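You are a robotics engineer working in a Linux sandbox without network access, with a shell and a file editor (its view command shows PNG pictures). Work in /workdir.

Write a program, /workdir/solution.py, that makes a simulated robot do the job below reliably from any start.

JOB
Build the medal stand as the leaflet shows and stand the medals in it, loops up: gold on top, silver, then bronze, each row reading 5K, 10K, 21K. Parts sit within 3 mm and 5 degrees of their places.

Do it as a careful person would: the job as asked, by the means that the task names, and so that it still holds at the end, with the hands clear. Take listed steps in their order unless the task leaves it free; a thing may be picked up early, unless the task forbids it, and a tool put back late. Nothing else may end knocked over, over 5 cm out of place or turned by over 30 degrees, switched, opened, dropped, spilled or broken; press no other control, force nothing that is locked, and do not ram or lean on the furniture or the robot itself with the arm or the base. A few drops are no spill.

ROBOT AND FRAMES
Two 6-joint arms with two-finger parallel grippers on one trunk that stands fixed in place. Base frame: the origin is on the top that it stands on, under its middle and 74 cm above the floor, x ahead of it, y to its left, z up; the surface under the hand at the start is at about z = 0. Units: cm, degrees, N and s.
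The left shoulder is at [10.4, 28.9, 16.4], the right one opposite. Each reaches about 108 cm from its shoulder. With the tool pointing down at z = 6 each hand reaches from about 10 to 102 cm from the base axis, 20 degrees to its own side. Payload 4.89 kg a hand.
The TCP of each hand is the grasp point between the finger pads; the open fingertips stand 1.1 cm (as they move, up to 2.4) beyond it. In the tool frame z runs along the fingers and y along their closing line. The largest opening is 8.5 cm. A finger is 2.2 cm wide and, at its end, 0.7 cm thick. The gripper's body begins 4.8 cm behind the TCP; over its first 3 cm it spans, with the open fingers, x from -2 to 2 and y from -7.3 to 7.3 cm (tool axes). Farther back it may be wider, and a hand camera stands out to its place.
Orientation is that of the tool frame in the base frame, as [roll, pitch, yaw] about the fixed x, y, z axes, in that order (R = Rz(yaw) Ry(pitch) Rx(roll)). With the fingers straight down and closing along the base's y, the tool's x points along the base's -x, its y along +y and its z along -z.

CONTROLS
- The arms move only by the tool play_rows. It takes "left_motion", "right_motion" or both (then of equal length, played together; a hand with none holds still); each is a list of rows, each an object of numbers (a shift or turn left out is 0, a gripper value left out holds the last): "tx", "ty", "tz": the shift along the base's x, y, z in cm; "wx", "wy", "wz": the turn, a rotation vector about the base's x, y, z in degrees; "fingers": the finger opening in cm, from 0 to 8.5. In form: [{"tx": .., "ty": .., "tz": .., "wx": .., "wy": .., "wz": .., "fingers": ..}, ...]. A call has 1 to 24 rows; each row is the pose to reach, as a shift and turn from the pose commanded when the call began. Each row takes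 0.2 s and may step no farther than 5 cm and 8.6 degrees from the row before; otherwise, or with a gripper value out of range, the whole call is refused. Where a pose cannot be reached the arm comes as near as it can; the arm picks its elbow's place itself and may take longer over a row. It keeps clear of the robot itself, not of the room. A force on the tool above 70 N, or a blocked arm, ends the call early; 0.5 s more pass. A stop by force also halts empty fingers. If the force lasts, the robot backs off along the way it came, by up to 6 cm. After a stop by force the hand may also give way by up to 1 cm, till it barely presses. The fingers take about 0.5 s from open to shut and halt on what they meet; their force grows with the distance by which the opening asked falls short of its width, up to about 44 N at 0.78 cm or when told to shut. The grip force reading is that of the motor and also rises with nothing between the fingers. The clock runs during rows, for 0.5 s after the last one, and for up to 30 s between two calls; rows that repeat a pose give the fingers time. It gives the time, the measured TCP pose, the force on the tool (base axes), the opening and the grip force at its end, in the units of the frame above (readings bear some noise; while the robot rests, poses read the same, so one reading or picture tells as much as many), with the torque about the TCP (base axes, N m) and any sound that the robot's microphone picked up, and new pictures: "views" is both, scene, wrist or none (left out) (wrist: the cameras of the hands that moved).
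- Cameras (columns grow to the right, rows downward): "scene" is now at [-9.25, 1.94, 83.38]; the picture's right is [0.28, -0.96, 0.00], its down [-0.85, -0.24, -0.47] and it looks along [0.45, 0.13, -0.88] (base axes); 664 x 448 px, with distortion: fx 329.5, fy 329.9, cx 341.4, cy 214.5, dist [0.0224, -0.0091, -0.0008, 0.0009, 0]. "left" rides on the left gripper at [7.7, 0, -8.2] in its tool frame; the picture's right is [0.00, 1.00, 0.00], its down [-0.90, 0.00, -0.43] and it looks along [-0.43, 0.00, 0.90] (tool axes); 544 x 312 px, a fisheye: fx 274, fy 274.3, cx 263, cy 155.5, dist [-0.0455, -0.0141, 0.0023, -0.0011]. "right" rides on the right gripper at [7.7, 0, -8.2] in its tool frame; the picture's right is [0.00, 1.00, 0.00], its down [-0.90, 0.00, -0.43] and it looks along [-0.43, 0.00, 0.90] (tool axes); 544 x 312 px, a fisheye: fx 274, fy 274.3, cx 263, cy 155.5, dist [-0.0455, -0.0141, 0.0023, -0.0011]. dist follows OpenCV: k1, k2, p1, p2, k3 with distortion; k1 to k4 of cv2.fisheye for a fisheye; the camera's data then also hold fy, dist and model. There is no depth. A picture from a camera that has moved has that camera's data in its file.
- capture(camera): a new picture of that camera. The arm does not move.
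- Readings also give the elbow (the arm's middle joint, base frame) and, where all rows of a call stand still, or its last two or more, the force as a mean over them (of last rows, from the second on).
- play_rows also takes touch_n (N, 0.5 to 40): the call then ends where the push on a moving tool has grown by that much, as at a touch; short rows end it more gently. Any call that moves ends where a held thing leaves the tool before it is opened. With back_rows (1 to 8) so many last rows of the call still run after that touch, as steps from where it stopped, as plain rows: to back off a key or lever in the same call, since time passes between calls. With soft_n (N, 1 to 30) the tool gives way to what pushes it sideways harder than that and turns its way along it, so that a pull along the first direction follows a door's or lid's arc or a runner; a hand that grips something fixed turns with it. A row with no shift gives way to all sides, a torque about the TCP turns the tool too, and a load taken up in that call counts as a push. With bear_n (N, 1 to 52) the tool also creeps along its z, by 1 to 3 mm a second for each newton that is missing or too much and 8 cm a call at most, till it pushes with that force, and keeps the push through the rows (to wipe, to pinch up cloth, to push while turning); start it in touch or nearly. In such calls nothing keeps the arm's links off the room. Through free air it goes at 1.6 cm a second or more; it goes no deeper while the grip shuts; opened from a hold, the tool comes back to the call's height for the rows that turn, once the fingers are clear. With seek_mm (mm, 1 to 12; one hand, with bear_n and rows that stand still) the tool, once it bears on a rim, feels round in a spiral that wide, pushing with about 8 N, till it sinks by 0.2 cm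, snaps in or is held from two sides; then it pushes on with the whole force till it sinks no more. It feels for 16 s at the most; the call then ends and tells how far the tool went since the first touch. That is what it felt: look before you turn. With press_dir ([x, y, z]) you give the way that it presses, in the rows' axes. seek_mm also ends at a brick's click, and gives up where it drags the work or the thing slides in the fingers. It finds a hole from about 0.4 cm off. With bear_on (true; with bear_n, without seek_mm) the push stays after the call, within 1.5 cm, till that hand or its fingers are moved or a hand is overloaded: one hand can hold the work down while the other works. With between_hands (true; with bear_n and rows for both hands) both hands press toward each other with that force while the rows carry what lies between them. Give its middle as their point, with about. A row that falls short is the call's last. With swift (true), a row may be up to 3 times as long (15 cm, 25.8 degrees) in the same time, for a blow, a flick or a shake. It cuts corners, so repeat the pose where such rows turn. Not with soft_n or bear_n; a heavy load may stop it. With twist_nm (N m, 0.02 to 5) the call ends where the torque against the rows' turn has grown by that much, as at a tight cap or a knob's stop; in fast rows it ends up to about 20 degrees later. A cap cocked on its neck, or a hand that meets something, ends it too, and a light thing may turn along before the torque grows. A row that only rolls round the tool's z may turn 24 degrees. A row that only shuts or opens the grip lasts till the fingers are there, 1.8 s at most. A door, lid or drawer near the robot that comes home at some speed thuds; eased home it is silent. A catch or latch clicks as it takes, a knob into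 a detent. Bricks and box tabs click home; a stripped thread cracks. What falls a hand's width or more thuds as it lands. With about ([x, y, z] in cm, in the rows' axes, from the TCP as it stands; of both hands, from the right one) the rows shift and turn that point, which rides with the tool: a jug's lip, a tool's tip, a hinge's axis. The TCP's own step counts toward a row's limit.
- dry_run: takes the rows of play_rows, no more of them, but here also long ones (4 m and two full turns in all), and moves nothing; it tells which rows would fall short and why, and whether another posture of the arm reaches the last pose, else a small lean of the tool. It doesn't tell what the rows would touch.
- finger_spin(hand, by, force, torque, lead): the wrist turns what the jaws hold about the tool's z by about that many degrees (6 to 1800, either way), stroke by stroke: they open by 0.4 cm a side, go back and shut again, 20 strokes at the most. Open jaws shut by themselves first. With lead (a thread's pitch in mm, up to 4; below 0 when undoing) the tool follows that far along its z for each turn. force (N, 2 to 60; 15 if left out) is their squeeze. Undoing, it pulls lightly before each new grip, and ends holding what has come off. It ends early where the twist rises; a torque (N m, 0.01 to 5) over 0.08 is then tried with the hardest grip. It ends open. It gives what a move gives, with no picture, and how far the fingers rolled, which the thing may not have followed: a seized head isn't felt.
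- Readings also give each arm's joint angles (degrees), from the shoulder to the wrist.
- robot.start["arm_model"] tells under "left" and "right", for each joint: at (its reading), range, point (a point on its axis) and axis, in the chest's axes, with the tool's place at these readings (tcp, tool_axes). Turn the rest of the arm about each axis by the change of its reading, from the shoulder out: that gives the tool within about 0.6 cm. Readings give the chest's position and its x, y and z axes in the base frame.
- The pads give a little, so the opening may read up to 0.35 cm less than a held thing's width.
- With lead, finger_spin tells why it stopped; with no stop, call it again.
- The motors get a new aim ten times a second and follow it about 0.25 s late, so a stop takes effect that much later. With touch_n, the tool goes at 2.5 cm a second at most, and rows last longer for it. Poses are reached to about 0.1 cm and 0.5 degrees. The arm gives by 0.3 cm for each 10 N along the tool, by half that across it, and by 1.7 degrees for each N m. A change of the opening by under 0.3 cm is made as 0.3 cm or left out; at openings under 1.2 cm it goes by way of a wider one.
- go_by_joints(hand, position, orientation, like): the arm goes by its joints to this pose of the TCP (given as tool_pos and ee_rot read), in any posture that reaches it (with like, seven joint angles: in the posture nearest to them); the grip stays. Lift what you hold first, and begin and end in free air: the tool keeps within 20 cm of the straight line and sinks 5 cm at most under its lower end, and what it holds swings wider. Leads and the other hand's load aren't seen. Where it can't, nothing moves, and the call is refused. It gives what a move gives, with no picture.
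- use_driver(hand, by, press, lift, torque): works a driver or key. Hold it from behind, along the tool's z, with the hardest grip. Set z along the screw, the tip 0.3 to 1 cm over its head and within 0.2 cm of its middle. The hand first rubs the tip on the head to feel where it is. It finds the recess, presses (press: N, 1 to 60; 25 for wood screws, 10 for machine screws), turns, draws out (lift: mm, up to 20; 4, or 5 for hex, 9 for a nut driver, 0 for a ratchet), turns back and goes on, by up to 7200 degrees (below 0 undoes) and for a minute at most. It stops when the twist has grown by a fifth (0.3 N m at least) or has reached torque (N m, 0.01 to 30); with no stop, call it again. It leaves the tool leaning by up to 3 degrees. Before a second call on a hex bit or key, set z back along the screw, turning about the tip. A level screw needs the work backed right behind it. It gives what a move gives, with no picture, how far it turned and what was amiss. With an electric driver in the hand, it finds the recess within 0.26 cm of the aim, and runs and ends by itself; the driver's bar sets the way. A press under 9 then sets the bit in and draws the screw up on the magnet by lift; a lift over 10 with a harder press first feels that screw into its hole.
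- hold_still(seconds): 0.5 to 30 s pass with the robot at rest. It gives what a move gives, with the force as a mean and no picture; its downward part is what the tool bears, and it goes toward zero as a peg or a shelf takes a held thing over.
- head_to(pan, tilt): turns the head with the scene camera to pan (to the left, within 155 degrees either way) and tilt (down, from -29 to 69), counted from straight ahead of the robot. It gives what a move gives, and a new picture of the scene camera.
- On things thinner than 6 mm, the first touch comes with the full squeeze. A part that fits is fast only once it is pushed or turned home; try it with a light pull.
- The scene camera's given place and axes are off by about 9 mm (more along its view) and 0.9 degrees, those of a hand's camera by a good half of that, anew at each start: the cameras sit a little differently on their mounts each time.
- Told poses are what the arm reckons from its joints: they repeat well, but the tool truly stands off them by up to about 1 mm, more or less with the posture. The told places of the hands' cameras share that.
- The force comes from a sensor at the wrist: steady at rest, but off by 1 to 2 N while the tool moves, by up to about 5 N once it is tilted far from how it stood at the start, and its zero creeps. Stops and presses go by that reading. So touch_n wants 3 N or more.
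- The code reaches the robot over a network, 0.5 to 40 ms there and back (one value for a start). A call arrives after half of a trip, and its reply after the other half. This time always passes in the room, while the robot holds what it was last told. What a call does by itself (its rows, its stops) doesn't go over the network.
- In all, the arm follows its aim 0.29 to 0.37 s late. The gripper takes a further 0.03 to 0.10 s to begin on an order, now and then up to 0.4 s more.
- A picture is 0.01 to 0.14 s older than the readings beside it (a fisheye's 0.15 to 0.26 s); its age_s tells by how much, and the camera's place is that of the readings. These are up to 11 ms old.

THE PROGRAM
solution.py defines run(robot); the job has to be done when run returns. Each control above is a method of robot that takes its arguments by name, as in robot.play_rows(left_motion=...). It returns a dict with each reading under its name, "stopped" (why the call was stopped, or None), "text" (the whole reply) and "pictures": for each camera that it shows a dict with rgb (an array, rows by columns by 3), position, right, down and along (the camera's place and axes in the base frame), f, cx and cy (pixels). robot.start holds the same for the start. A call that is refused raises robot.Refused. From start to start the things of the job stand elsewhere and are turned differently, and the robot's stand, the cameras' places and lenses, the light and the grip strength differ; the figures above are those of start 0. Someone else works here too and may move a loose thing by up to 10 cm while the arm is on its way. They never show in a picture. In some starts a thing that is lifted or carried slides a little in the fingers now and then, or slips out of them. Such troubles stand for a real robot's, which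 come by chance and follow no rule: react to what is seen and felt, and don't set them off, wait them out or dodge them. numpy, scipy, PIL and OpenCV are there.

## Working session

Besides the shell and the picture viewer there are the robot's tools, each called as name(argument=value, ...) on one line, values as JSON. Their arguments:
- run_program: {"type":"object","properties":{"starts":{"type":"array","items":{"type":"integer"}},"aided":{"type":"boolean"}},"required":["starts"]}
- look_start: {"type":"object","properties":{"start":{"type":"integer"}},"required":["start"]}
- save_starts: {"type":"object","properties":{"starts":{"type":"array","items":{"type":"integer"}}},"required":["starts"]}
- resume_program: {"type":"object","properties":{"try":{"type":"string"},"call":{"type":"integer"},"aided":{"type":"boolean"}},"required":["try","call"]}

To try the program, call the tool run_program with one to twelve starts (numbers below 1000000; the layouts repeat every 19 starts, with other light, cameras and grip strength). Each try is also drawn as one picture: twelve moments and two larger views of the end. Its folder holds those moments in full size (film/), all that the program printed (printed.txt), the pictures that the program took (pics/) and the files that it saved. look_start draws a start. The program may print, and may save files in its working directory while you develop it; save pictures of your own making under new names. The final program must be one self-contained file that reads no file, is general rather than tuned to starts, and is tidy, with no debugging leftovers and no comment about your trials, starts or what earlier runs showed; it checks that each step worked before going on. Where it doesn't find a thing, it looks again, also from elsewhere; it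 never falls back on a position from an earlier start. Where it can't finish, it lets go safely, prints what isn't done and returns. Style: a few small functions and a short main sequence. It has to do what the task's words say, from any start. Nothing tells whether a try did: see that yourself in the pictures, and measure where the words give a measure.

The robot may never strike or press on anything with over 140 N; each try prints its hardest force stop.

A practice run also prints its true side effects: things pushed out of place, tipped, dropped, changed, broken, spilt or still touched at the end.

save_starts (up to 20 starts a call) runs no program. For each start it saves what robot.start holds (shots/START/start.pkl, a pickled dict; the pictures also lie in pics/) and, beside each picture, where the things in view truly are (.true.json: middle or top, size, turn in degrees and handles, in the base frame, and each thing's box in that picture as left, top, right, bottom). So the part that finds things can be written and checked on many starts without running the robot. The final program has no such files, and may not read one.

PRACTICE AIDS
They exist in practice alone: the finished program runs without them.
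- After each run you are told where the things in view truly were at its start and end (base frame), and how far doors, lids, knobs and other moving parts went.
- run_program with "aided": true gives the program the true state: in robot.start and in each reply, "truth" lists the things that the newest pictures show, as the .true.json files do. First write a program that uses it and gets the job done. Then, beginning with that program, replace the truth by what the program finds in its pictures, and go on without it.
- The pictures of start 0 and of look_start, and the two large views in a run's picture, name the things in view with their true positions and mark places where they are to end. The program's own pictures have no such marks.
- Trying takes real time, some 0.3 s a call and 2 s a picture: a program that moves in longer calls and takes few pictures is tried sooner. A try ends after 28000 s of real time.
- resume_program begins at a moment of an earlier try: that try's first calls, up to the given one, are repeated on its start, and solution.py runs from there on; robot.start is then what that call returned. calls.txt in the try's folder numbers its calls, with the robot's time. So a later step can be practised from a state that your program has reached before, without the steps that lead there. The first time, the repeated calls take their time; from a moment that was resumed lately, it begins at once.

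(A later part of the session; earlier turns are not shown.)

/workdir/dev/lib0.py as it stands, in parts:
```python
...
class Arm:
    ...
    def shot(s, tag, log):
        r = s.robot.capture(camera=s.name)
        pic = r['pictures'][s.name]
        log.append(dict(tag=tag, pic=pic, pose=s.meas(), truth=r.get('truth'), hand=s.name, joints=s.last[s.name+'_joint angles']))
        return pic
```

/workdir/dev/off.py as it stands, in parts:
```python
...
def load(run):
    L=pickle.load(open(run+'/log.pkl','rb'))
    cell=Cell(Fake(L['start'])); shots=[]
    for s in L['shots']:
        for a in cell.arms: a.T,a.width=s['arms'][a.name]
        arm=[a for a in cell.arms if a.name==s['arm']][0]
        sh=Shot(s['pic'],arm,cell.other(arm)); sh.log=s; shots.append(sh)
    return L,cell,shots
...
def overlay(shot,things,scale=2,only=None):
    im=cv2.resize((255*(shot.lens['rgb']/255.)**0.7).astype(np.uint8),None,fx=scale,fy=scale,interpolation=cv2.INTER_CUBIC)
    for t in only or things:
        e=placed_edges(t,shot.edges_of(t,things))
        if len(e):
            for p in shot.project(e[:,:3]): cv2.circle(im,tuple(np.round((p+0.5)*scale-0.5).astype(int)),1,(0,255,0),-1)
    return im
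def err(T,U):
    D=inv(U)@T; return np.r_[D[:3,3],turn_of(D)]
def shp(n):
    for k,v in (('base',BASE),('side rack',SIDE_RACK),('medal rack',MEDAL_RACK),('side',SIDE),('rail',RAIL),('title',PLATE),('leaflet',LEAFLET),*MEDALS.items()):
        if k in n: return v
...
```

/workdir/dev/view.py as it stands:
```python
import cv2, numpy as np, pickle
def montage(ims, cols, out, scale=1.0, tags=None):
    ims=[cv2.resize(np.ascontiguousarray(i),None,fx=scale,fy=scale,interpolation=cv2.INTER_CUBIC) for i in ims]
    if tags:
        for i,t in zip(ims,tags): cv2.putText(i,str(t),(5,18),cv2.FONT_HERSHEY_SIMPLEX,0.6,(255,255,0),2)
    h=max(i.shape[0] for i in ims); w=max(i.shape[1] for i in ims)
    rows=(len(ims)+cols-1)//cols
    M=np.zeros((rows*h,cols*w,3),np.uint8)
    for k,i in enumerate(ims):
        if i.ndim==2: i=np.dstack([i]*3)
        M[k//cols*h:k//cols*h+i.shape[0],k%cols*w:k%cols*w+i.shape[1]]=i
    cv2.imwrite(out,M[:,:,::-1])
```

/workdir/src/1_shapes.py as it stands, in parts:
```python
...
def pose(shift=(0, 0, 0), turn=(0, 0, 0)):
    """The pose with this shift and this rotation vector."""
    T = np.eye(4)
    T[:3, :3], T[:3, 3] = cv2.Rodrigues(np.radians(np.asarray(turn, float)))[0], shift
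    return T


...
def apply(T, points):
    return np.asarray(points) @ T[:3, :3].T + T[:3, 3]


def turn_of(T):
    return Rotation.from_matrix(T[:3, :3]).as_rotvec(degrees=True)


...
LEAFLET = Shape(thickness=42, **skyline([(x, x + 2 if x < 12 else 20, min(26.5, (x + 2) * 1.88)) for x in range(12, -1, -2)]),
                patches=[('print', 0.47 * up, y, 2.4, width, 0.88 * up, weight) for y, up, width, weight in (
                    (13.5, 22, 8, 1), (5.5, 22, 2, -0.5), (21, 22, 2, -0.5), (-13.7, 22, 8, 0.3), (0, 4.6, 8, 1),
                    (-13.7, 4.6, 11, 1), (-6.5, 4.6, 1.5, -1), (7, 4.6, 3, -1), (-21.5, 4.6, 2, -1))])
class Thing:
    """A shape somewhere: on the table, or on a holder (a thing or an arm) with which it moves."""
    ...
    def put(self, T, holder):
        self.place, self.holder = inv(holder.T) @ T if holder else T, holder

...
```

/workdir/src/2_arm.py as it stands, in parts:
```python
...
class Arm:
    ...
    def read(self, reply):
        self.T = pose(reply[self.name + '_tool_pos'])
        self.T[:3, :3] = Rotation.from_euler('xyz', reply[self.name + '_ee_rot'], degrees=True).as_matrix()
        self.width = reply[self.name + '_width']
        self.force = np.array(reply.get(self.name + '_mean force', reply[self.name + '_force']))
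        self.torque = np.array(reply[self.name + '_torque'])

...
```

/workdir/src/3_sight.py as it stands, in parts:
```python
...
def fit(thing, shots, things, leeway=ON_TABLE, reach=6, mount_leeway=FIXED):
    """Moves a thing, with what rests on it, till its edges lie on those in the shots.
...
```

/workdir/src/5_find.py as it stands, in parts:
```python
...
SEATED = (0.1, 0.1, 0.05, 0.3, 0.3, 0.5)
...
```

View /workdir/pics/m.png

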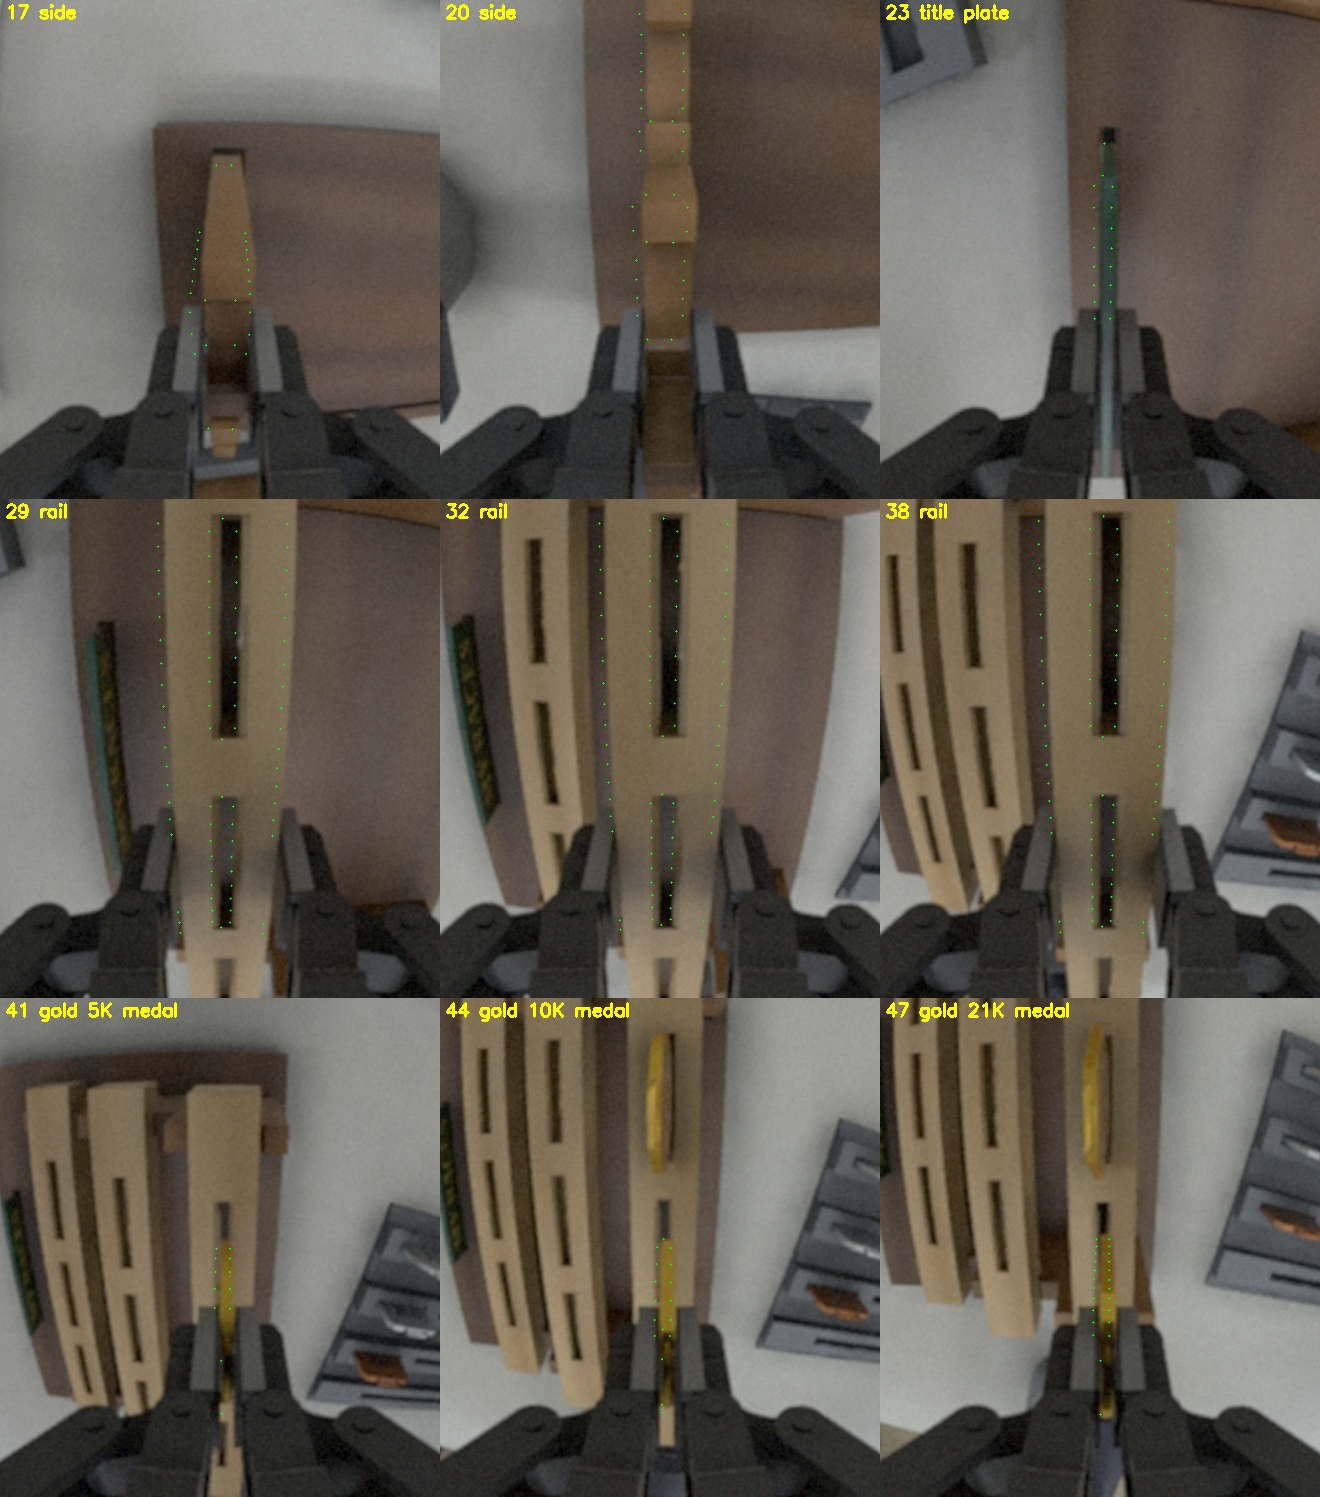

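```bash
cd /workdir && cat > dev/t11.py <<'E'
exec(open('/workdir/dev/off.py').read())
for run in sys.argv[1:]:
    L,cell,shots=load(run); out=[]
    for i,s in enumerate(shots):
        held=[(n,T) for n,T,h in s.log['things'] if h in ('left','right')]
        if held:
            s.arm.mount=s.log['mount'].copy()
            n,T=held[0]; me=Thing(n,shp(n),T.copy())
            m=fit(me,[s],[me],(0.3,0.3,0.8,0.1,0.5,0.5),7)
            tool=s.log['arms'][s.arm.name][0]
            d=(me.T-T)[:3,3]@tool[:3,:3]; r=turn_of(inv(T)@me.T)
            if 'medal' in n: out.append(f"m({d[1]:.2f})")
            else: out.append(f"{n[:4]}({d[0]:.2f},{d[1]:.2f},{d[2]:.2f},p{r[1]:.1f},y{r[2]:.1f},m{m:.1f})")
    print(run[5:],s.arm.name,err(s.arm.mount,np.eye(4)).round(2),*out)
E
python3 dev/t11.py runs/009_* runs/007_start3; for r in runs/009_*; do echo $r $(grep -E '^ put' $r/printed.txt | sed 's/.*\[\(.*\)\].*/\1/' | awk '{printf "%s ", $3}'); done
```

```text
009_start0 right [0. 0. 0. 0. 0. 0.] side(-0.03,0.05,-0.02,p0.0,y-0.1,m0.6) side(0.06,0.04,-0.03,p0.0,y-0.0,m0.6) titl(0.15,0.05,-0.84,p-0.1,y-0.0,m0.5) rail(0.13,0.03,-0.13,p0.1,y-0.0,m0.5)
009_start10 left [-0.29 -0.03  0.4   0.27 -0.05 -0.54] side(-0.00,0.03,0.14,p0.1,y-0.3,m0.6) side(0.02,0.07,0.07,p0.0,y-0.2,m0.6) titl(-0.09,0.04,0.58,p0.1,y-0.2,m0.2) rail(0.05,0.03,-0.11,p0.0,y-0.1,m0.6) rail(0.05,0.01,-0.10,p0.1,y-0.1,m0.6) rail(0.03,0.00,-0.14,p-0.0,y-0.1,m0.6) m(0.05) m(0.01) m(-0.01) m(0.05) m(0.02) m(0.04) m(0.03) m(0.01) m(0.04)
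009_start2 right [ 0.06 -0.31  0.62 -0.39 -0.26 -0.07] side(0.06,0.03,-0.08,p-0.2,y0.0,m0.6) side(-0.13,0.01,0.37,p0.1,y0.2,m0.6) titl(0.03,0.05,-0.05,p-0.1,y-0.2,m0.5) rail(0.09,0.03,-0.10,p0.1,y-0.1,m0.6) rail(0.05,-0.00,-0.11,p0.0,y-0.1,m0.6) rail(0.02,0.01,-0.12,p-0.0,y-0.1,m0.5) m(-0.00) m(-0.00) m(0.02) m(0.05) m(0.03) m(0.00) m(0.02) m(0.02) m(0.02)
009_start4 left [-0.44  0.49 -0.04  0.7  -0.46 -0.02] side(0.08,-0.04,-0.18,p-0.1,y-0.1,m0.7) side(0.06,-0.03,-0.01,p-0.0,y-0.3,m0.6) titl(-0.06,-0.06,-0.17,p0.1,y-0.0,m0.2) rail(0.01,-0.04,-0.11,p-0.1,y0.0,m0.5) rail(0.08,-0.06,-0.14,p-0.1,y0.1,m0.5) rail(-0.01,0.03,-0.06,p0.1,y-0.2,m0.2) m(0.06) m(0.04) m(0.03) m(0.05) m(-0.05) m(-0.08) m(-0.04) m(-0.05) m(-0.05)
009_start6 left [-0.39 -0.48  0.26  0.24 -0.12  0.03] side(0.09,0.00,0.72,p0.0,y-0.1,m0.7) side(-0.08,0.04,0.12,p0.0,y-0.3,m0.6) titl(0.00,-0.02,-0.09,p-0.1,y-0.0,m0.2) rail(0.03,0.01,-0.09,p0.0,y-0.1,m0.7) rail(0.03,0.00,-0.08,p0.1,y0.1,m0.5) rail(0.01,0.00,-0.10,p-0.0,y-0.1,m0.7) m(-0.02) m(-0.01) m(-0.02) m(-0.00) m(-0.05) m(-0.03) m(-0.03) m(-0.02) m(-0.03)
009_start7 left [ 0.05 -0.27 -0.56 -0.49 -0.51 -0.54] side(0.10,0.15,-0.09,p-0.1,y-0.1,m0.3) side(-0.04,0.20,0.09,p0.0,y0.4,m0.8) titl(0.06,0.17,-0.29,p0.1,y0.3,m0.5) rail(0.09,0.15,-0.13,p0.0,y-0.0,m0.6) rail(0.11,0.14,-0.24,p0.1,y-0.0,m0.5) rail(0.08,0.14,-0.12,p-0.1,y-0.0,m0.5) m(0.12) m(0.00) m(0.15) m(0.14) m(0.17) m(0.18) m(0.04) m(0.14) m(0.03)
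009_start8 left [ 0.29  0.16 -0.43 -0.26 -0.39 -0.47] side(0.00,-0.03,0.05,p0.1,y0.2,m0.7) side(-0.04,-0.01,0.04,p0.1,y0.3,m0.5) titl(0.00,0.01,-0.11,p-0.0,y0.0,m0.5) rail(0.05,-0.01,-0.12,p0.1,y-0.2,m0.6) rail(0.11,-0.00,-0.20,p0.1,y-0.0,m0.6) rail(0.05,-0.03,-0.11,p0.1,y-0.0,m0.6) m(-0.04) m(0.00) m(0.00)
009_start9 left [ 0.59 -0.05 -1.07  0.1  -0.25  0.12] side(-0.09,0.04,0.21,p0.1,y0.2,m0.7) side(-0.06,0.06,0.03,p0.0,y0.1,m0.6)
007_start3 left [ 0.04  0.46 -0.13  0.35 -0.05  0.04] side(0.09,0.03,-0.09,p-0.1,y-0.0,m0.5) side(-0.10,0.03,0.10,p0.1,y0.0,m0.8) titl(-0.15,0.04,0.28,p0.0,y0.1,m0.9) rail(0.09,0.01,-0.11,p-0.1,y-0.2,m0.5) rail(0.03,0.04,-0.05,p0.0,y0.0,m0.5) rail(0.19,0.13,-0.43,p-0.0,y0.4,m0.2) gold(0.02,0.07,-0.06,p-0.0,y-0.0,m0.5) gold(0.16,0.03,-0.29,p-0.0,y-0.0,m0.3) gold(-0.06,0.00,0.09,p0.0,y0.0,m0.5) silv(-0.04,0.01,-0.03,p0.0,y-0.0,m0.3) silv(0.09,0.05,-0.11,p0.0,y-0.0,m0.3) silv(-0.06,0.04,-0.17,p-0.0,y-0.1,m0.6) bron(0.01,0.04,0.06,p0.0,y0.0,m0.5) bron(0.04,0.03,0.27,p0.0,y-0.0,m0.0) bron(0.05,0.02,0.31,p-0.0,y-0.0,m0.6)
runs/009_start0 1.02 1.03 0.89 0.5
runs/009_start10 1.06 1.04 -0.01 -0.1 0.03 0.43 0. -0. -0.07 -0.02 -0.02 -0.02 -0.02 1.26 -0.06
runs/009_start2 0.03 1.02 0.73 -0.07 -0.06 -0.07 -0.05 -0.1 -0.1 -0.05 -0.12 -0.09 -0.04 -0.08 -0.08
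runs/009_start4 1.08 1.09 -0.04 0.5 0.48 -0.04 0.06 0. 0.03 -0.04 -0. -0.06 -0.09 -0.11 -0.09
runs/009_start6 1.2 1. 0.02 0.31 -0.1 -0.14 -0.07 -0.08 -0.12 -0.03 1.75 -0.1 -0.02 -0.06 -0.
runs/009_start7 2.41 0.98 0.84 0.56 0.42 1.11 0.84 0.19 -0.07 0.07 0.62 0.37 -0.23 0.35 0.67
runs/009_start8 0.97 1.03 -0.06 -0.06 -0.1 0.01 -0.05 0. -0.03
runs/009_start9 1.02 0.99
```

```bash
cd /workdir && cat > dev/t12.py <<'E'
exec(open('/workdir/dev/off.py').read())
import re,ast
def parse(text):
    d={}
    for l in text.split('\n'):
        if ':' in l:
            k,v=l.split(':',1)
            try: d[k]=ast.literal_eval(v.strip())
            except Exception: d[k]=v
    return d
def toolT(d,a):
    T=pose(d[a+'_tool_pos']); T[:3,:3]=Rotation.from_euler('xyz',d[a+'_ee_rot'],degrees=True).as_matrix(); return T
if __name__=='__main__':
  for run in sys.argv[1:]:
    L=pickle.load(open(run+'/log.pkl','rb')); ev={e[0]:e for e in L['events']}
    S=L['shots']
    for i,s in enumerate(S[:-1]):
        held=[(n,T) for n,T,h in s['things'] if h in ('left','right')]
        if held and 'medal' not in held[0][0] and s['n']+2 in ev:
            a=s['arm']; place=inv(s['arms'][a][0])@held[0][1]
            k=[j for j,(n,T,h) in enumerate(s['things']) if h in ('left','right')][0]
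            seat=S[i+1]['things'][k][1]
            d0=parse(ev[s['n']+1][3]); d=parse(ev[s['n']+2][3]); T=toolT(d,a)
            e=err(T@place,seat); F=np.array(d[a+'_force'])-d0[a+'_force']; M=np.array(d[a+'_torque'])-d0[a+'_torque']
            F=F@seat[:3,:3]; M=M@seat[:3,:3]*100; tcp=apply(inv(seat),T[:3,3])
            print(run[9:],held[0][0][:5],e.round(2),'F',F.round(1),'contact x %.1f'%(tcp[0]-M[1]/F[2]),'y %.2f'%(tcp[1]+M[0]/F[2]), 'cam',int(np.sign(T[:3,0]@seat[:3,0])))
E
python3 dev/t12.py runs/009_*
```

```text
start0 side [ 0.   -0.02  1.02  0.32 -0.08  0.14] F [ 0.1 -0.5  1.8] contact x 6.0 y 3.66 cam -1
start0 side [ 0.03 -0.04  1.03  0.18 -0.13  0.12] F [0.1 0.5 1.7] contact x 3.9 y -3.16 cam -1
start0 title [ 0.09 -0.08  0.89  0.17 -0.02  0.14] F [-0.5 -0.1  0.6] contact x 5.4 y 2.75 cam 1
start0 rail [ 0.03  0.01  0.5   0.31  0.07 -0.01] F [-0.2 -0.7 -0.4] contact x -1.6 y -17.48 cam -1
start10 side [-0.01  0.01  1.06  0.04 -0.11 -0.29] F [0.1 0.1 1.7] contact x 5.6 y 1.32 cam -1
start10 side [-0.05  0.01  1.04 -0.04  0.03  0.19] F [-0.3  0.7  2. ] contact x 5.2 y -4.54 cam -1
start10 title [ 0.03  0.02 -0.01 -0.13 -0.18  0.03] F [-0.7 -0.2  0.3] contact x 36.0 y 2.50 cam -1
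start10 rail [ 0.02 -0.05 -0.1   0.21  0.05  0.01] F [0.2 0.5 1.4] contact x 11.3 y 0.04 cam -1
start10 rail [ 0.04 -0.01  0.03  0.03 -0.04 -0.18] F [-0.4  0.7  1.1] contact x 14.9 y -13.38 cam -1
start10 rail [-0.05 -0.05  0.43  0.06  0.17  0.12] F [-0.3 -0.4  0.3] contact x 21.3 y 21.32 cam -1
start2 side [-0.01 -0.03  0.03 -0.16 -0.13 -0.05] F [-0.6 -0.1  1. ] contact x 6.7 y 8.81 cam 1
start2 side [ 0.02 -0.09  1.02  0.01 -0.06  0.08] F [0.3 0.6 1.2] contact x 1.3 y -4.18 cam -1
start2 title [ 0.02 -0.01  0.73  0.04  0.35 -0.09] F [-0.1 -0.4 -0. ] contact x -793.6 y 64527.34 cam -1
start2 rail [ 0.06 -0.02 -0.07 -0.26 -0.11 -0.03] F [-0.2 -0.5  1.5] contact x 5.7 y 3.55 cam -1
start2 rail [ 0.02 -0.   -0.06 -0.27 -0.02 -0.06] F [0.  0.3 1.2] contact x 0.8 y -0.05 cam -1
start2 rail [-0.04  0.01 -0.07  0.06  0.17  0.04] F [-0.3 -0.2  1.6] contact x 8.2 y 1.23 cam -1
start4 side [-0.01 -0.02  1.08  0.01  0.03  0.19] F [-0.2  0.2  0.3] contact x -6.3 y 2.23 cam -1
start4 side [ 0.02  0.06  1.09 -0.09 -0.23  0.23] F [-0.2 -0.1  1.5] contact x 5.1 y 1.01 cam -1
start4 title [-0.03  0.01 -0.04  0.09 -0.01  0.04] F [ 0.1 -0.6  0.6] contact x -1.5 y 14.90 cam -1
start4 rail [ 0.   -0.03  0.5   0.08  0.01  0.28] F [-0.3 -0.4  1.6] contact x -0.3 y -3.83 cam 1
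start4 rail [ 0.    0.01  0.48 -0.22 -0.14  0.15] F [ 0.1 -1.   1.4] contact x 4.8 y 4.18 cam 1
start4 rail [-0.   -0.06 -0.04 -0.33 -0.05 -0.14] F [-0.1 -0.7  1.8] contact x 0.4 y 1.67 cam -1
start6 side [-0.04 -0.01  1.2  -0.32  0.02 -0.06] F [-0.  -0.2 -0.5] contact x -2.9 y -5.22 cam -1
start6 side [ 0.04 -0.02  1.   -0.16 -0.34 -0.12] F [ 0.2 -0.2  0. ] contact x -8392.3 y 11828.74 cam -1
start6 title [ 0.01 -0.01  0.02 -0.21 -0.01 -0.21] F [0.3 0.1 0.2] contact x -18.1 y 13.06 cam 1
start6 rail [ 0.03  0.05  0.31 -0.05 -0.19  0.31] F [-0.4  0.1  1. ] contact x 5.9 y 2.22 cam -1
start6 rail [ 0.02  0.04 -0.1   0.09 -0.08 -0.03] F [-0.5  0.2  1.7] contact x 2.7 y -2.24 cam 1
start6 rail [-0.   -0.02 -0.14  0.04 -0.14 -0.18] F [0.  0.3 1.6] contact x -3.3 y -1.50 cam 1
start7 side [-0.2   0.1   2.41  0.26 -0.01  0.26] F [0.1 0.1 0.2] contact x -14.5 y 12.83 cam 1
start7 side [0.   0.01 0.98 0.18 0.13 0.32] F [0.8 0.6 0.2] contact x -48.2 y -37.76 cam -1
start7 title [-0.08 -0.06  0.84 -0.33  0.15  0.04] F [ 0.  -1.2 -0.5] contact x 0.1 y 1.94 cam -1
start7 rail [-0.    0.01  0.56  0.11 -0.22 -0.29] F [ 0.5 -0.1  0.1] contact x -72.3 y -9.21 cam -1
start7 rail [-0.02  0.03  0.42 -0.09  0.09  0.14] F [-0.1 -0.4  0.8] contact x -8.1 y 5.07 cam -1
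start7 rail [ 0.    0.04  1.11  0.25  0.15 -0.25] F [-0.1  0.2 -0.4] contact x -12.3 y 2.04 cam -1
start8 side [ 0.03  0.03  0.97  0.01 -0.16 -0.09] F [-0.4  0.2  1. ] contact x 6.3 y -5.28 cam -1
start8 side [-0.03  0.05  1.03 -0.01 -0.24  0.12] F [ 0.3 -0.4  1.3] contact x -4.0 y 4.66 cam -1
start8 title [-0.08  0.04 -0.06 -0.26  0.07 -0.04] F [-0.1  0.3  0.4] contact x 3.6 y -12.88 cam 1
start8 rail [-0.05  0.01 -0.06 -0.04  0.27  0.08] F [ 0.7 -0.9  1.4] contact x -2.9 y 6.77 cam -1
start8 rail [-0.03  0.06 -0.1  -0.06 -0.02 -0.02] F [0.7 0.2 1. ] contact x 4.3 y -6.40 cam -1
start8 rail [-0.02  0.04  0.01 -0.04 -0.1  -0.05] F [0.5 0.4 1.1] contact x -0.8 y -8.09 cam -1
start9 side [ 0.02 -0.04  1.02 -0.16 -0.52 -0.1 ] F [-0.2 -0.   1.2] contact x 8.7 y 2.97 cam -1
start9 side [-0.02 -0.    0.99 -0.16 -0.26 -0.04] F [-0.2 -0.1  1.4] contact x 8.8 y 1.34 cam -1
```

```bash
cd /workdir && cat > dev/t13.py <<'E'
exec(open('/workdir/dev/off.py').read())
rows=[]
for run in sys.argv[1:]:
    L=pickle.load(open(run+'/log.pkl','rb')); S=L['shots']
    for i,s in enumerate(S[:-1]):
        held=[(n,T) for n,T,h in s['things'] if h in ('left','right')]
        if held and s['truth']:
            n,T=held[0]; Sh=shp(n); c=apply(T,(0,0,Sh.height/2)); tool=s['arms'][s['arm']][0]
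            t=min(s['truth'],key=lambda t:norm(np.array(t['centre'])-c))
            b=[t for t in s['truth'] if 'base' in t['name']]
            if not b: continue
            B=[T for n,T,h in S[i+1]['things'] if n=='base'][0]
            dp=(c-t['centre'])@T[:3,:3]; db=(apply(B,(0,0,1))-b[0]['centre'])@T[:3,:3]
            cam=int(np.sign(tool[:3,0]@T[:3,0]))
            rows.append((n.split()[-1],cam,dp,db))
            if n=='side': print(run[9:],cam,dp.round(2),db.round(2))
for k in ('side','plate','rail','medal'):
    for cam in (-1,1):
        r=[x for x in rows if x[0]==k and x[1]==cam]
        if r: print(k,cam,len(r),'part',np.median([x[2] for x in r],0).round(2),'base',np.median([x[3] for x in r],0).round(2),'diff',np.median([x[2]-x[3] for x in r],0).round(2),np.std([x[2]-x[3] for x in r],0).round(2))
E
python3 dev/t13.py runs/009_* runs/007_start3
```

```text
start0 -1 [-0.07  0.05  0.03] [0.07 0.11 0.02]
start0 -1 [-0.02  0.01  0.09] [0.05 0.06 0.05]
start10 -1 [-0.2   0.01  0.13] [-0.04  0.01  0.04]
start10 -1 [-0.24 -0.05  0.16] [-0.11 -0.02  0.06]
start2 1 [ 0.03 -0.01  0.06] [ 0.06 -0.07  0.02]
start2 -1 [-0.1   0.01  0.03] [-0.01 -0.04  0.06]
start4 -1 [-0.03  0.1   0.02] [0.03 0.09 0.  ]
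start4 -1 [0.04 0.07 0.05] [0.13 0.01 0.01]
start6 -1 [-0.08 -0.05  0.57] [0.02 0.01 0.  ]
start6 -1 [-0.1  -0.02  0.07] [ 0.08 -0.03 -0.  ]
start7 1 [-0.06  0.09  1.52] [0.27 0.03 0.06]
start7 -1 [-0.1   0.02 -0.03] [-0.08  0.26  0.07]
start8 -1 [-0.05 -0.   -0.02] [-0.02  0.02  0.03]
start8 -1 [-0.19  0.02  0.04] [-0.03  0.02  0.05]
start9 -1 [-0.02 -0.01  0.09] [ 0.1   0.08 -0.01]
start9 -1 [-0.    0.03  0.04] [ 0.08 -0.    0.04]
start3 -1 [-0.01 -0.07  0.06] [-0.12  0.21 -0.08]
start3 -1 [-0.03  0.01  0.05] [ 0.02  0.05 -0.  ]
side -1 16 part [-0.06  0.01  0.05] base [0.02 0.02 0.03] diff [-0.09 -0.02  0.04] [0.07 0.09 0.14]
side 1 2 part [-0.02  0.04  0.79] base [ 0.16 -0.02  0.04] diff [-0.18  0.06  0.75] [0.15 0.   0.71]
plate -1 5 part [ 0.   -0.02  0.05] base [-0.07 -0.05  0.09] diff [ 0.05  0.01 -0.06] [0.05 0.06 0.05]
plate 1 3 part [-0.07  0.01  0.04] base [ 0.   -0.02  0.08] diff [-0.05  0.03 -0.04] [0.04 0.04 0.03]
rail -1 17 part [ 0.03 -0.01  0.04] base [-0.03 -0.05  0.08] diff [ 0.06 -0.02 -0.07] [0.07 0.06 0.07]
rail 1 5 part [-0.11 -0.01  0.01] base [-0.1   0.01  0.11] diff [-0.02 -0.   -0.11] [0.06 0.05 0.02]
medal -1 41 part [-0.02 -0.    0.07] base [-0.04  0.    0.1 ] diff [-0.   -0.   -0.02] [0.06 0.06 0.3 ]
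medal 1 7 part [ 0.03 -0.05  0.08] base [-0.02 -0.04  0.09] diff [0.05 0.03 0.  ] [0.08 0.04 0.23]
```

```bash
cd /workdir && cat > dev/t14.py <<'E'
exec(open('/workdir/dev/off.py').read())
R={}
for run in sys.argv[1:]:
    L=pickle.load(open(run+'/log.pkl','rb')); S=L['shots']
    acc={}
    for s in S:
        b=[t for t in s['truth'] or [] if 'base' in t['name']]
        B=[T for n,T,h in s['things'] if n=='base']
        if not b or not B or B[0][2,3]<-5: continue
        for t in s['truth']:
            d=(np.array(t['centre'])-b[0]['centre'])@B[0][:3,:3]+(0,0,1)
            for key,p in {'sideL':(-11,1.5,6.05),'sideR':(11,1.5,6.05),'plate':(0,-8.5,2.7),'r1':(0,-3.5,5.1),'r2':(0,1.5,8.1),'r3':(0,6.5,11.1)}.items():
                if norm(d-p)<0.5: acc.setdefault(key,[]).append(d-p)
        # in racks
    for k,v in acc.items(): R.setdefault(k,[]).append(np.mean(v,0))
for k,v in R.items(): print(k,len(v),np.mean(v,0).round(2),np.std(v,0).round(2))
# model vs truth for things in racks after survey
D={}
for run in sys.argv[1:]:
    L=pickle.load(open(run+'/log.pkl','rb')); S=L['shots']
    s=[s for s in S if s['by']=='install'][0]
    for n,T,h in s['things']:
        if n in('side','rail','base','title plate') or 'K' in n:
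            c=apply(T,(0,0,shp(n).height/2)); t=min(S[0]['truth']+s['truth'],key=lambda t:norm(np.array(t['centre'])-c))
            if norm(c-t['centre'])<1: D.setdefault(n if 'K' not in n else n.split()[1],[]).append((c-t['centre'])@T[:3,:3])
for k,v in D.items(): print(k,len(v),np.mean(v,0).round(2),np.std(v,0).round(2))
E
python3 dev/t14.py runs/009_*; cat dev/t3.py
```

```text
sideL 8 [-0.01 -0.01  0.09] [0.04 0.05 0.1 ]
sideR 8 [-0.02 -0.01  0.05] [0.02 0.04 0.01]
plate 7 [-0.01  0.02  0.  ] [0.05 0.03 0.03]
r1 7 [-0.05  0.03  0.01] [0.05 0.04 0.04]
r2 6 [-0.03  0.01  0.04] [0.04 0.03 0.09]
r3 6 [-0.03  0.    0.07] [0.05 0.   0.12]
base 8 [-0.05 -0.02 -0.  ] [0.07 0.06 0.01]
side 16 [ 0.02 -0.01 -0.03] [0.06 0.07 0.03]
title plate 8 [-0.02  0.03  0.01] [0.04 0.08 0.05]
10K 24 [ 0.    0.04 -0.01] [0.05 0.08 0.06]
5K 24 [ 0.    0.03 -0.05] [0.05 0.07 0.04]
21K 24 [-0.01  0.03 -0.04] [0.05 0.07 0.05]
rail 24 [0.01 0.03 0.  ] [0.06 0.09 0.04]
exec(open('/workdir/dev/off.py').read())
L,cell,shots=load('runs/007_start3')
for s in shots[14:]: s.arm.mount=s.log['mount']
def shp(n):
    for k,v in (('base',BASE),('side rack',SIDE_RACK),('medal rack',MEDAL_RACK),('side',SIDE),('rail',RAIL),('title',PLATE),*MEDALS.items()):
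        if k in n and not (k=='5K' and '15K' in n): return v
def scene(shot,skip):
    return [Thing(n,shp(n),T) for n,T,h in shot.log['things'] if n!=skip and n!='table']
def dimfit(name,build,p0,T0,idx,free=None):
    keys=list(p0); p=np.array([p0[k] for k in keys],float)
    Ts={i:T0.copy() for i in idx}
    for it,win in enumerate((8,6,4,3,2,2,2)):
        H=np.zeros((len(p)+6*len(idx),)*2); g=np.zeros(len(H)); res=[]
        S=build(**dict(zip(keys,p)))
        dS=[]
        for k in range(len(p)):
            q=p.copy(); q[k]+=1e-4; e=build(**dict(zip(keys,q))).edges
            if len(e)!=len(S.edges): q[k]-=2e-4; e=build(**dict(zip(keys,q))).edges
            dS.append((e[:,:3]-S.edges[:,:3])/(q[k]-p[k]))
        for j,i in enumerate(idx):
            sh=shots[i]; t=Thing(name,S,Ts[i]); oth=scene(sh,name)
            pick=sh.edges_of(t,oth+[t]); e=placed_edges(t,pick)
            if len(e)<20: H[len(p)+6*j:len(p)+6*j+6,len(p)+6*j:len(p)+6*j+6]+=np.eye(6); continue
            off,con,sl=sh.find_edges(e,win)
            J=np.zeros((len(e),len(H)))
            for k in range(len(p)): J[:,k]=(sl*(dS[k][pick]@t.T[:3,:3].T)).sum(1)
            J[:,len(p)+6*j:len(p)+6*j+6]=twist_slopes(t.T,e[:,:3],sl)
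            w=(con>FAINT)*np.minimum(con/0.2,1)/(1+(off/(win/4))**2)
            H+=J.T*w@J; g+=J.T*w@off; res+=list(off[con>FAINT])
            k=slice(len(p)+6*j,len(p)+6*j+6); st=1/np.array([3,3,0.02,0.02,0.02,8])**2
            H[k,k]+=np.diag(st); g[k]-=st*err(Ts[i],T0)
        H[:len(p),:len(p)]+=np.eye(len(p))*1
        d=np.linalg.solve(H,g); p+=d[:len(p)]
        for j,i in enumerate(idx): x=d[len(p)+6*j:len(p)+6*j+6]; Ts[i]=Ts[i]@pose(x[:3],x[3:])
    print(name,{k:round(v,3) for k,v in zip(keys,p)},'med res',np.median(np.abs(res)).round(2))
    print(np.array([[i,*err(Ts[i],T0)] for i in idx]))
    return build(**dict(zip(keys,p))),Ts
th={n:T for n,T,h in shots[14].log['things']}
if __name__=='__main__':
  def srack(L,W,H,y,sl,sw): return Shape(oblong(L,H),W,slots=[(0,s*y,sl,sw,H) for s in (-1,1)])
  dimfit('side rack',srack,dict(L=17.1,W=10.1,H=2.05,y=2.5,sl=15.15,sw=1.35),th['side rack']@flat(0,0.85),[21,22,24,25,27,28,30,31,54,55,57,58])
  def mrack(D,W,H0,H1,H2,w,sl,sw,tl,xt):
    S=Shape(thickness=W,**skyline([(7.5+w,D,H0),(7.5-w,7.5+w,H1),(2.5+w,7.5-w,H0),(2.5-w,2.5+w,H1),(-2.5+w,2.5-w,H0),(-2.5-w,-2.5+w,H1),(xt+w,-2.5-w,H0),(xt-w,xt+w,H2),(-D,xt-w,H0)]))
    ed=[]
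    for x,y,l,z in [(x,y,sl,H1) for x in (-2.5,2.5,7.5) for y in (-6.4,0,6.4)]+[(xt,0,tl,H2)]:
        for s in (-1,1):
            m,al,ac=np.array([x,y,z]),X*sw/2,Y*l/2
            ed+=edge_points(m+s*ac-al,m+s*ac+al,Z,-0.01*s*Y,True)+edge_points(m+s*al-ac,m+s*al+ac,Z,-0.01*s*X,True)
    S.edges=np.r_[S.edges,ed]; return S
  S,Ts=dimfit('medal rack',mrack,dict(D=9.9,W=20.1,H0=0.6,H1=2.1,H2=1.8,w=1.2,sl=4.85,sw=0.55,tl=11.15,xt=-7.5),th['medal rack']@flat(0,-0.35),[20,32,33,34,35,38,41,44,47,50,53,56])
  montage([overlay(shots[i],scene(shots[i],'medal rack')+[t],1.4,[t]) for i in (20,47,53,56) for t in [Thing('',S,Ts[i])]],2,'pics/m.png')
```

```bash
cd /workdir && for r in runs/009_start{0,2,4,6,8,9,10} runs/007_start3; do echo $r; grep -E -B1 -A1 '^ seek' $r/printed.txt | grep -v '^--' | sed 's/stopped in row 3 (.* hand): //; s/; the commanded.*//; s/it sank and bears.*/SANK/; s/head pan.*/NONE/' | paste - - - | cut -c1-170; done; python3 - <<'E'
import pickle
L=pickle.load(open('/workdir/runs/009_start7/log.pkl','rb'))
for e in L['events']:
    if e[0] in (83,84,101,102,163,164): print(e[0], ' | '.join(l for l in e[3].split('\n') if not l.startswith(('right','chest','head','left_j','left j','left_elb'))))
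E
```

```text
runs/009_start0
 put [ 0.   -0.02  1.02] 1.2	 seek [-0.24 -0.06  0.02] SANK	 look side [0.86 0.55] [ 0.06 -0.03  0.  ] [-10.99   1.47   1.01]
 put [ 0.03 -0.04  1.03] 1.2	 seek [-0.25 -0.02  0.04] SANK	 look side [0.8  0.67] [-0.   -0.1   0.04] [11.   1.5  1. ]
 put [ 0.09 -0.08  0.89] 0.39	 seek [-0.04 -0.13 -0.06] SANK	 look title plate [0.9 0.5] [-0.04 -0.14 -0.  ] [ 0.02 -8.51  1.  ]
 put [0.03 0.01 0.5 ] 2.6	 seek [ 0.28  0.42 -0.06] NONE	 look rail [0.91 0.83] [-0.18  0.43  0.05] [-0.01 -3.48  3.75]
runs/009_start2
 put [ 0.02 -0.09  1.02] 1.2	 seek [-0.3  -0.03  0.02] SANK	 look side [0.82 0.65] [-0.06  0.02  0.  ] [11.01  1.46  1.  ]
 put [ 0.02 -0.01  0.73] 0.41	 seek [ 0.13 -0.08 -0.12] SANK	 look title plate [0.86 0.5 ] [-0.06 -0.06  0.01] [-0.01 -8.5   1.  ]
runs/009_start4
 put [-0.01 -0.02  1.08] 1.2	 seek [-0.36  0.01 -0.01] SANK	 look side [0.89 0.5 ] [ 0.04  0.1  -0.01] [-10.99   1.41   0.99]
 put [0.02 0.06 1.09] 1.2	 seek [-0.37 -0.01  0.43] SANK	 look side [0.84 0.73] [-0.05  0.06  0.07] [11.   1.5  1. ]
 put [ 0.   -0.03  0.5 ] 2.6	 seek [-0.05  0.   -0.04] SANK	 look rail [0.9  0.75] [ 0.03 -0.03 -0.02] [-0.02 -3.48  3.73]
 put [0.   0.01 0.48] 2.6	 seek [-0.72 -0.21 -0.04] NONE	 look rail [0.9  0.71] [0.12 0.15 0.  ] [-0.02  1.51  6.73]
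runs/009_start6
 put [-0.04 -0.01  1.2 ] 1.2	 seek [-0.16 -0.06  0.42] SANK	 look side [0.86 0.69] [ 0.04 -0.01 -0.04] [-11.     1.49   1.01]
 put [ 0.04 -0.02  1.  ] 1.2	 seek [-0.28 -0.04  0.33] NONE	 look side [0.84 0.64] [ 0.04 -0.08  0.09] [11.    1.48  1.01]
 put [0.03 0.05 0.31] 2.6	 seek [-0.2   0.27 -0.05] SANK	 look rail [0.87 0.75] [-0.16  0.21  0.02] [-0.04 -3.51  3.71]
 put [ 0.01 -0.07  1.75] 0.4	 seek [-0.11  0.03  1.56] NONE	 look silver 10K medal [0.82 0.86] [-0.03  0.02 -0.  ] [-0.05 -0.01  1.29]
runs/009_start8
 put [0.03 0.03 0.97] 1.2	 seek [-0.3  -0.    0.04] SANK	 look side [0.87 0.42] [0.01 0.01 0.01] [-10.99   1.45   1.01]
 put [-0.03  0.05  1.03] 1.2	 seek [-0.53 -0.38  0.33] SANK	 look side [0.77 0.69] [-0.35  0.06  0.04] [11.   1.4  1. ]
runs/009_start9
 put [ 0.02 -0.04  1.02] 1.2	 seek [-0.36 -0.04  0.15] SANK	 look side [0.88 0.58] [-0.03 -0.04  0.  ] [-11.     1.47   1.01]
 put [-0.02 -0.    0.99] 1.2	 seek [-0.36 -0.1   0.42] SANK	 look side [0.8  0.76] [ 0.02 -0.06  0.03] [11.01  1.51  1.  ]
runs/009_start10
 put [-0.01  0.01  1.06] 1.21	 seek [-0.38 -0.19  0.6 ] NONE	 look side [0.87 0.58] [0.02 0.31 0.  ] [-10.99   1.48   1.  ]
 put [-0.05  0.01  1.04] 1.21	 seek [-0.26 -0.03  0.45] SANK	 look side [0.84 0.75] [ 0.   -0.    0.05] [11.   1.5  1. ]
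 put [-0.05 -0.05  0.43] 2.6	 seek [0.19 0.73 0.18] NONE	 look rail [0.91 0.75] [-0.06  0.04 -0.01] [-0.01  6.51  9.73]
 put [ 0.05 -0.05  1.26] 0.41	 seek [ 0.16  0.1  -0.05] NONE	 look bronze 10K medal [0.63 0.62] [ 0.09 -0.   -0.03] [ 0.03 -0.05  1.3 ]
runs/007_start3
83 clock: 156.1 | left_tool_pos: [37.09, 4.71, 12.41] | left_ee_rot: [-179.7, 0.1, -81.5] | left_force: [0.4, 0.4, 0.3] | left_torque: [-0.13, 0.06, -0.02] | left_width: 1.2 | left_grip_force: 21.7 | stopped in row 3 (left hand): the force on the tool changed by as much as was asked; the commanded pose now lies on the row's line, as far along as the tool got
84 clock: 173.4 | left_tool_pos: [37.01, 4.55, 11.88] | left_ee_rot: [-179.6, 0.1, -81.7] | left_force: [1.6, 3.8, 10.7] | left_mean force: [0.15, 2.21, 7.21] | left_torque: [-0.01, -0.06, -0.05] | left_width: 1.2 | left_grip_force: 21.6 | the left tool went since the first touch: [-0.09, -0.21, -0.53]
101 clock: 201.2 | left_tool_pos: [15.24, 3.17, 9.63] | left_ee_rot: [179.7, -0.3, 98.7] | left_force: [0.5, 0.2, -0.2] | left_torque: [-0.03, 0.07, -0.01] | left_width: 1.2 | left_grip_force: 21.7 | stopped in row 8 (left hand): the force on the tool changed by as much as was asked; the commanded pose now lies on the row's line, as far along as the tool got
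102 clock: 211.7 | left_tool_pos: [15.0, 3.33, 8.47] | left_ee_rot: [179.4, -0.3, 98.2] | left_force: [0.2, 0.1, 0.3] | left_mean force: [0.16, 0.57, 6.54] | left_torque: [-0.1, 0.05, -0.01] | left_width: 1.2 | left_grip_force: 22.1 | the left tool went since the first touch: [-0.24, 0.16, -1.14] | stopped in row 3 (left hand): it sank and bears again, or is held from two sides; the commanded pose is now the measured one
163 clock: 330.0 | left_tool_pos: [25.42, 7.27, 10.71] | left_ee_rot: [-179.7, -0.1, 8.8] | left_force: [0.3, 0.5, -0.1] | left_torque: [-0.04, -0.01, -0.08] | left_width: 2.6 | left_grip_force: 22.0 | stopped in row 15 (left hand): the force on the tool changed by as much as was asked; the commanded pose now lies on the row's line, as far along as the tool got
164 clock: 347.2 | left_tool_pos: [25.43, 7.56, 10.28] | left_ee_rot: [179.9, 0.0, 7.9] | left_force: [-0.8, -3.1, 7.6] | left_mean force: [0.34, -0.17, 6.54] | left_torque: [-0.13, 0.01, 0.56] | left_width: 2.64 | left_grip_force: 21.6 | the left tool went since the first touch: [-0.01, 0.29, -0.41]
```

```bash
cd /workdir && cat >> dev/off.py <<'E'
def scene_of(shot):
    "things of a logged shot, with holders"
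    raw=shot.log['things']; things=[Thing(n,shp(n) or LEAFLET,T.copy()) for n,T,h in raw]
    arms={'left':None,'right':None}
    for t,(n,T,h) in zip(things,raw):
        if h in arms: t.held=True
        elif h:
            c=[u for u in things if u.name==h]
            t.put(T,min(c,key=lambda u:norm((inv(u.T)@T)[1:3,3]-(0,1.3))))
    shot.arm.mount=shot.log['mount'].copy()
    return things
def terr(t,truth):
    c=apply(t.T,(0,0,t.shape.height/2)); u=min(truth,key=lambda u:norm(np.array(u['centre'])-c)); return (c-u['centre'])@t.T[:3,:3]
E
cat > dev/t15.py <<'E'
exec(open('/workdir/dev/off.py').read())
R=[];ims=[]
for run in sys.argv[1:]:
    L,cell,shots=load(run)
    for s in [s for s in shots if s.log['by']=='install'][:2]:
        things=scene_of(s); tool=s.log['arms'][s.arm.name][0]
        side=min([t for t in things if t.name=='side'],key=lambda t:abs((inv(t.T)@tool)[1,3])+100*(t.holder.name!='side rack'))
        e0=terr(side,s.log['truth']); fit(side.holder,[s],things); e1=terr(side,s.log['truth']); fit(side,[s],things,SEATED,3); e2=terr(side,s.log['truth'])
        R.append(np.r_[e0,e1,e2])
        if len(ims)<4: ims.append(overlay(s,things,2)[:,200:900])
print(np.mean(R,0).round(2)); print(np.std(R,0).round(2))
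montage(ims,2,'pics/m.png')
E
python3 dev/t15.py runs/009_*
```

```text
[ 0.02 -0.01 -0.02  0.02  0.01  0.01 -0.03  0.01  0.  ]
[0.05 0.06 0.03 0.05 0.08 0.03 0.07 0.08 0.02]
```

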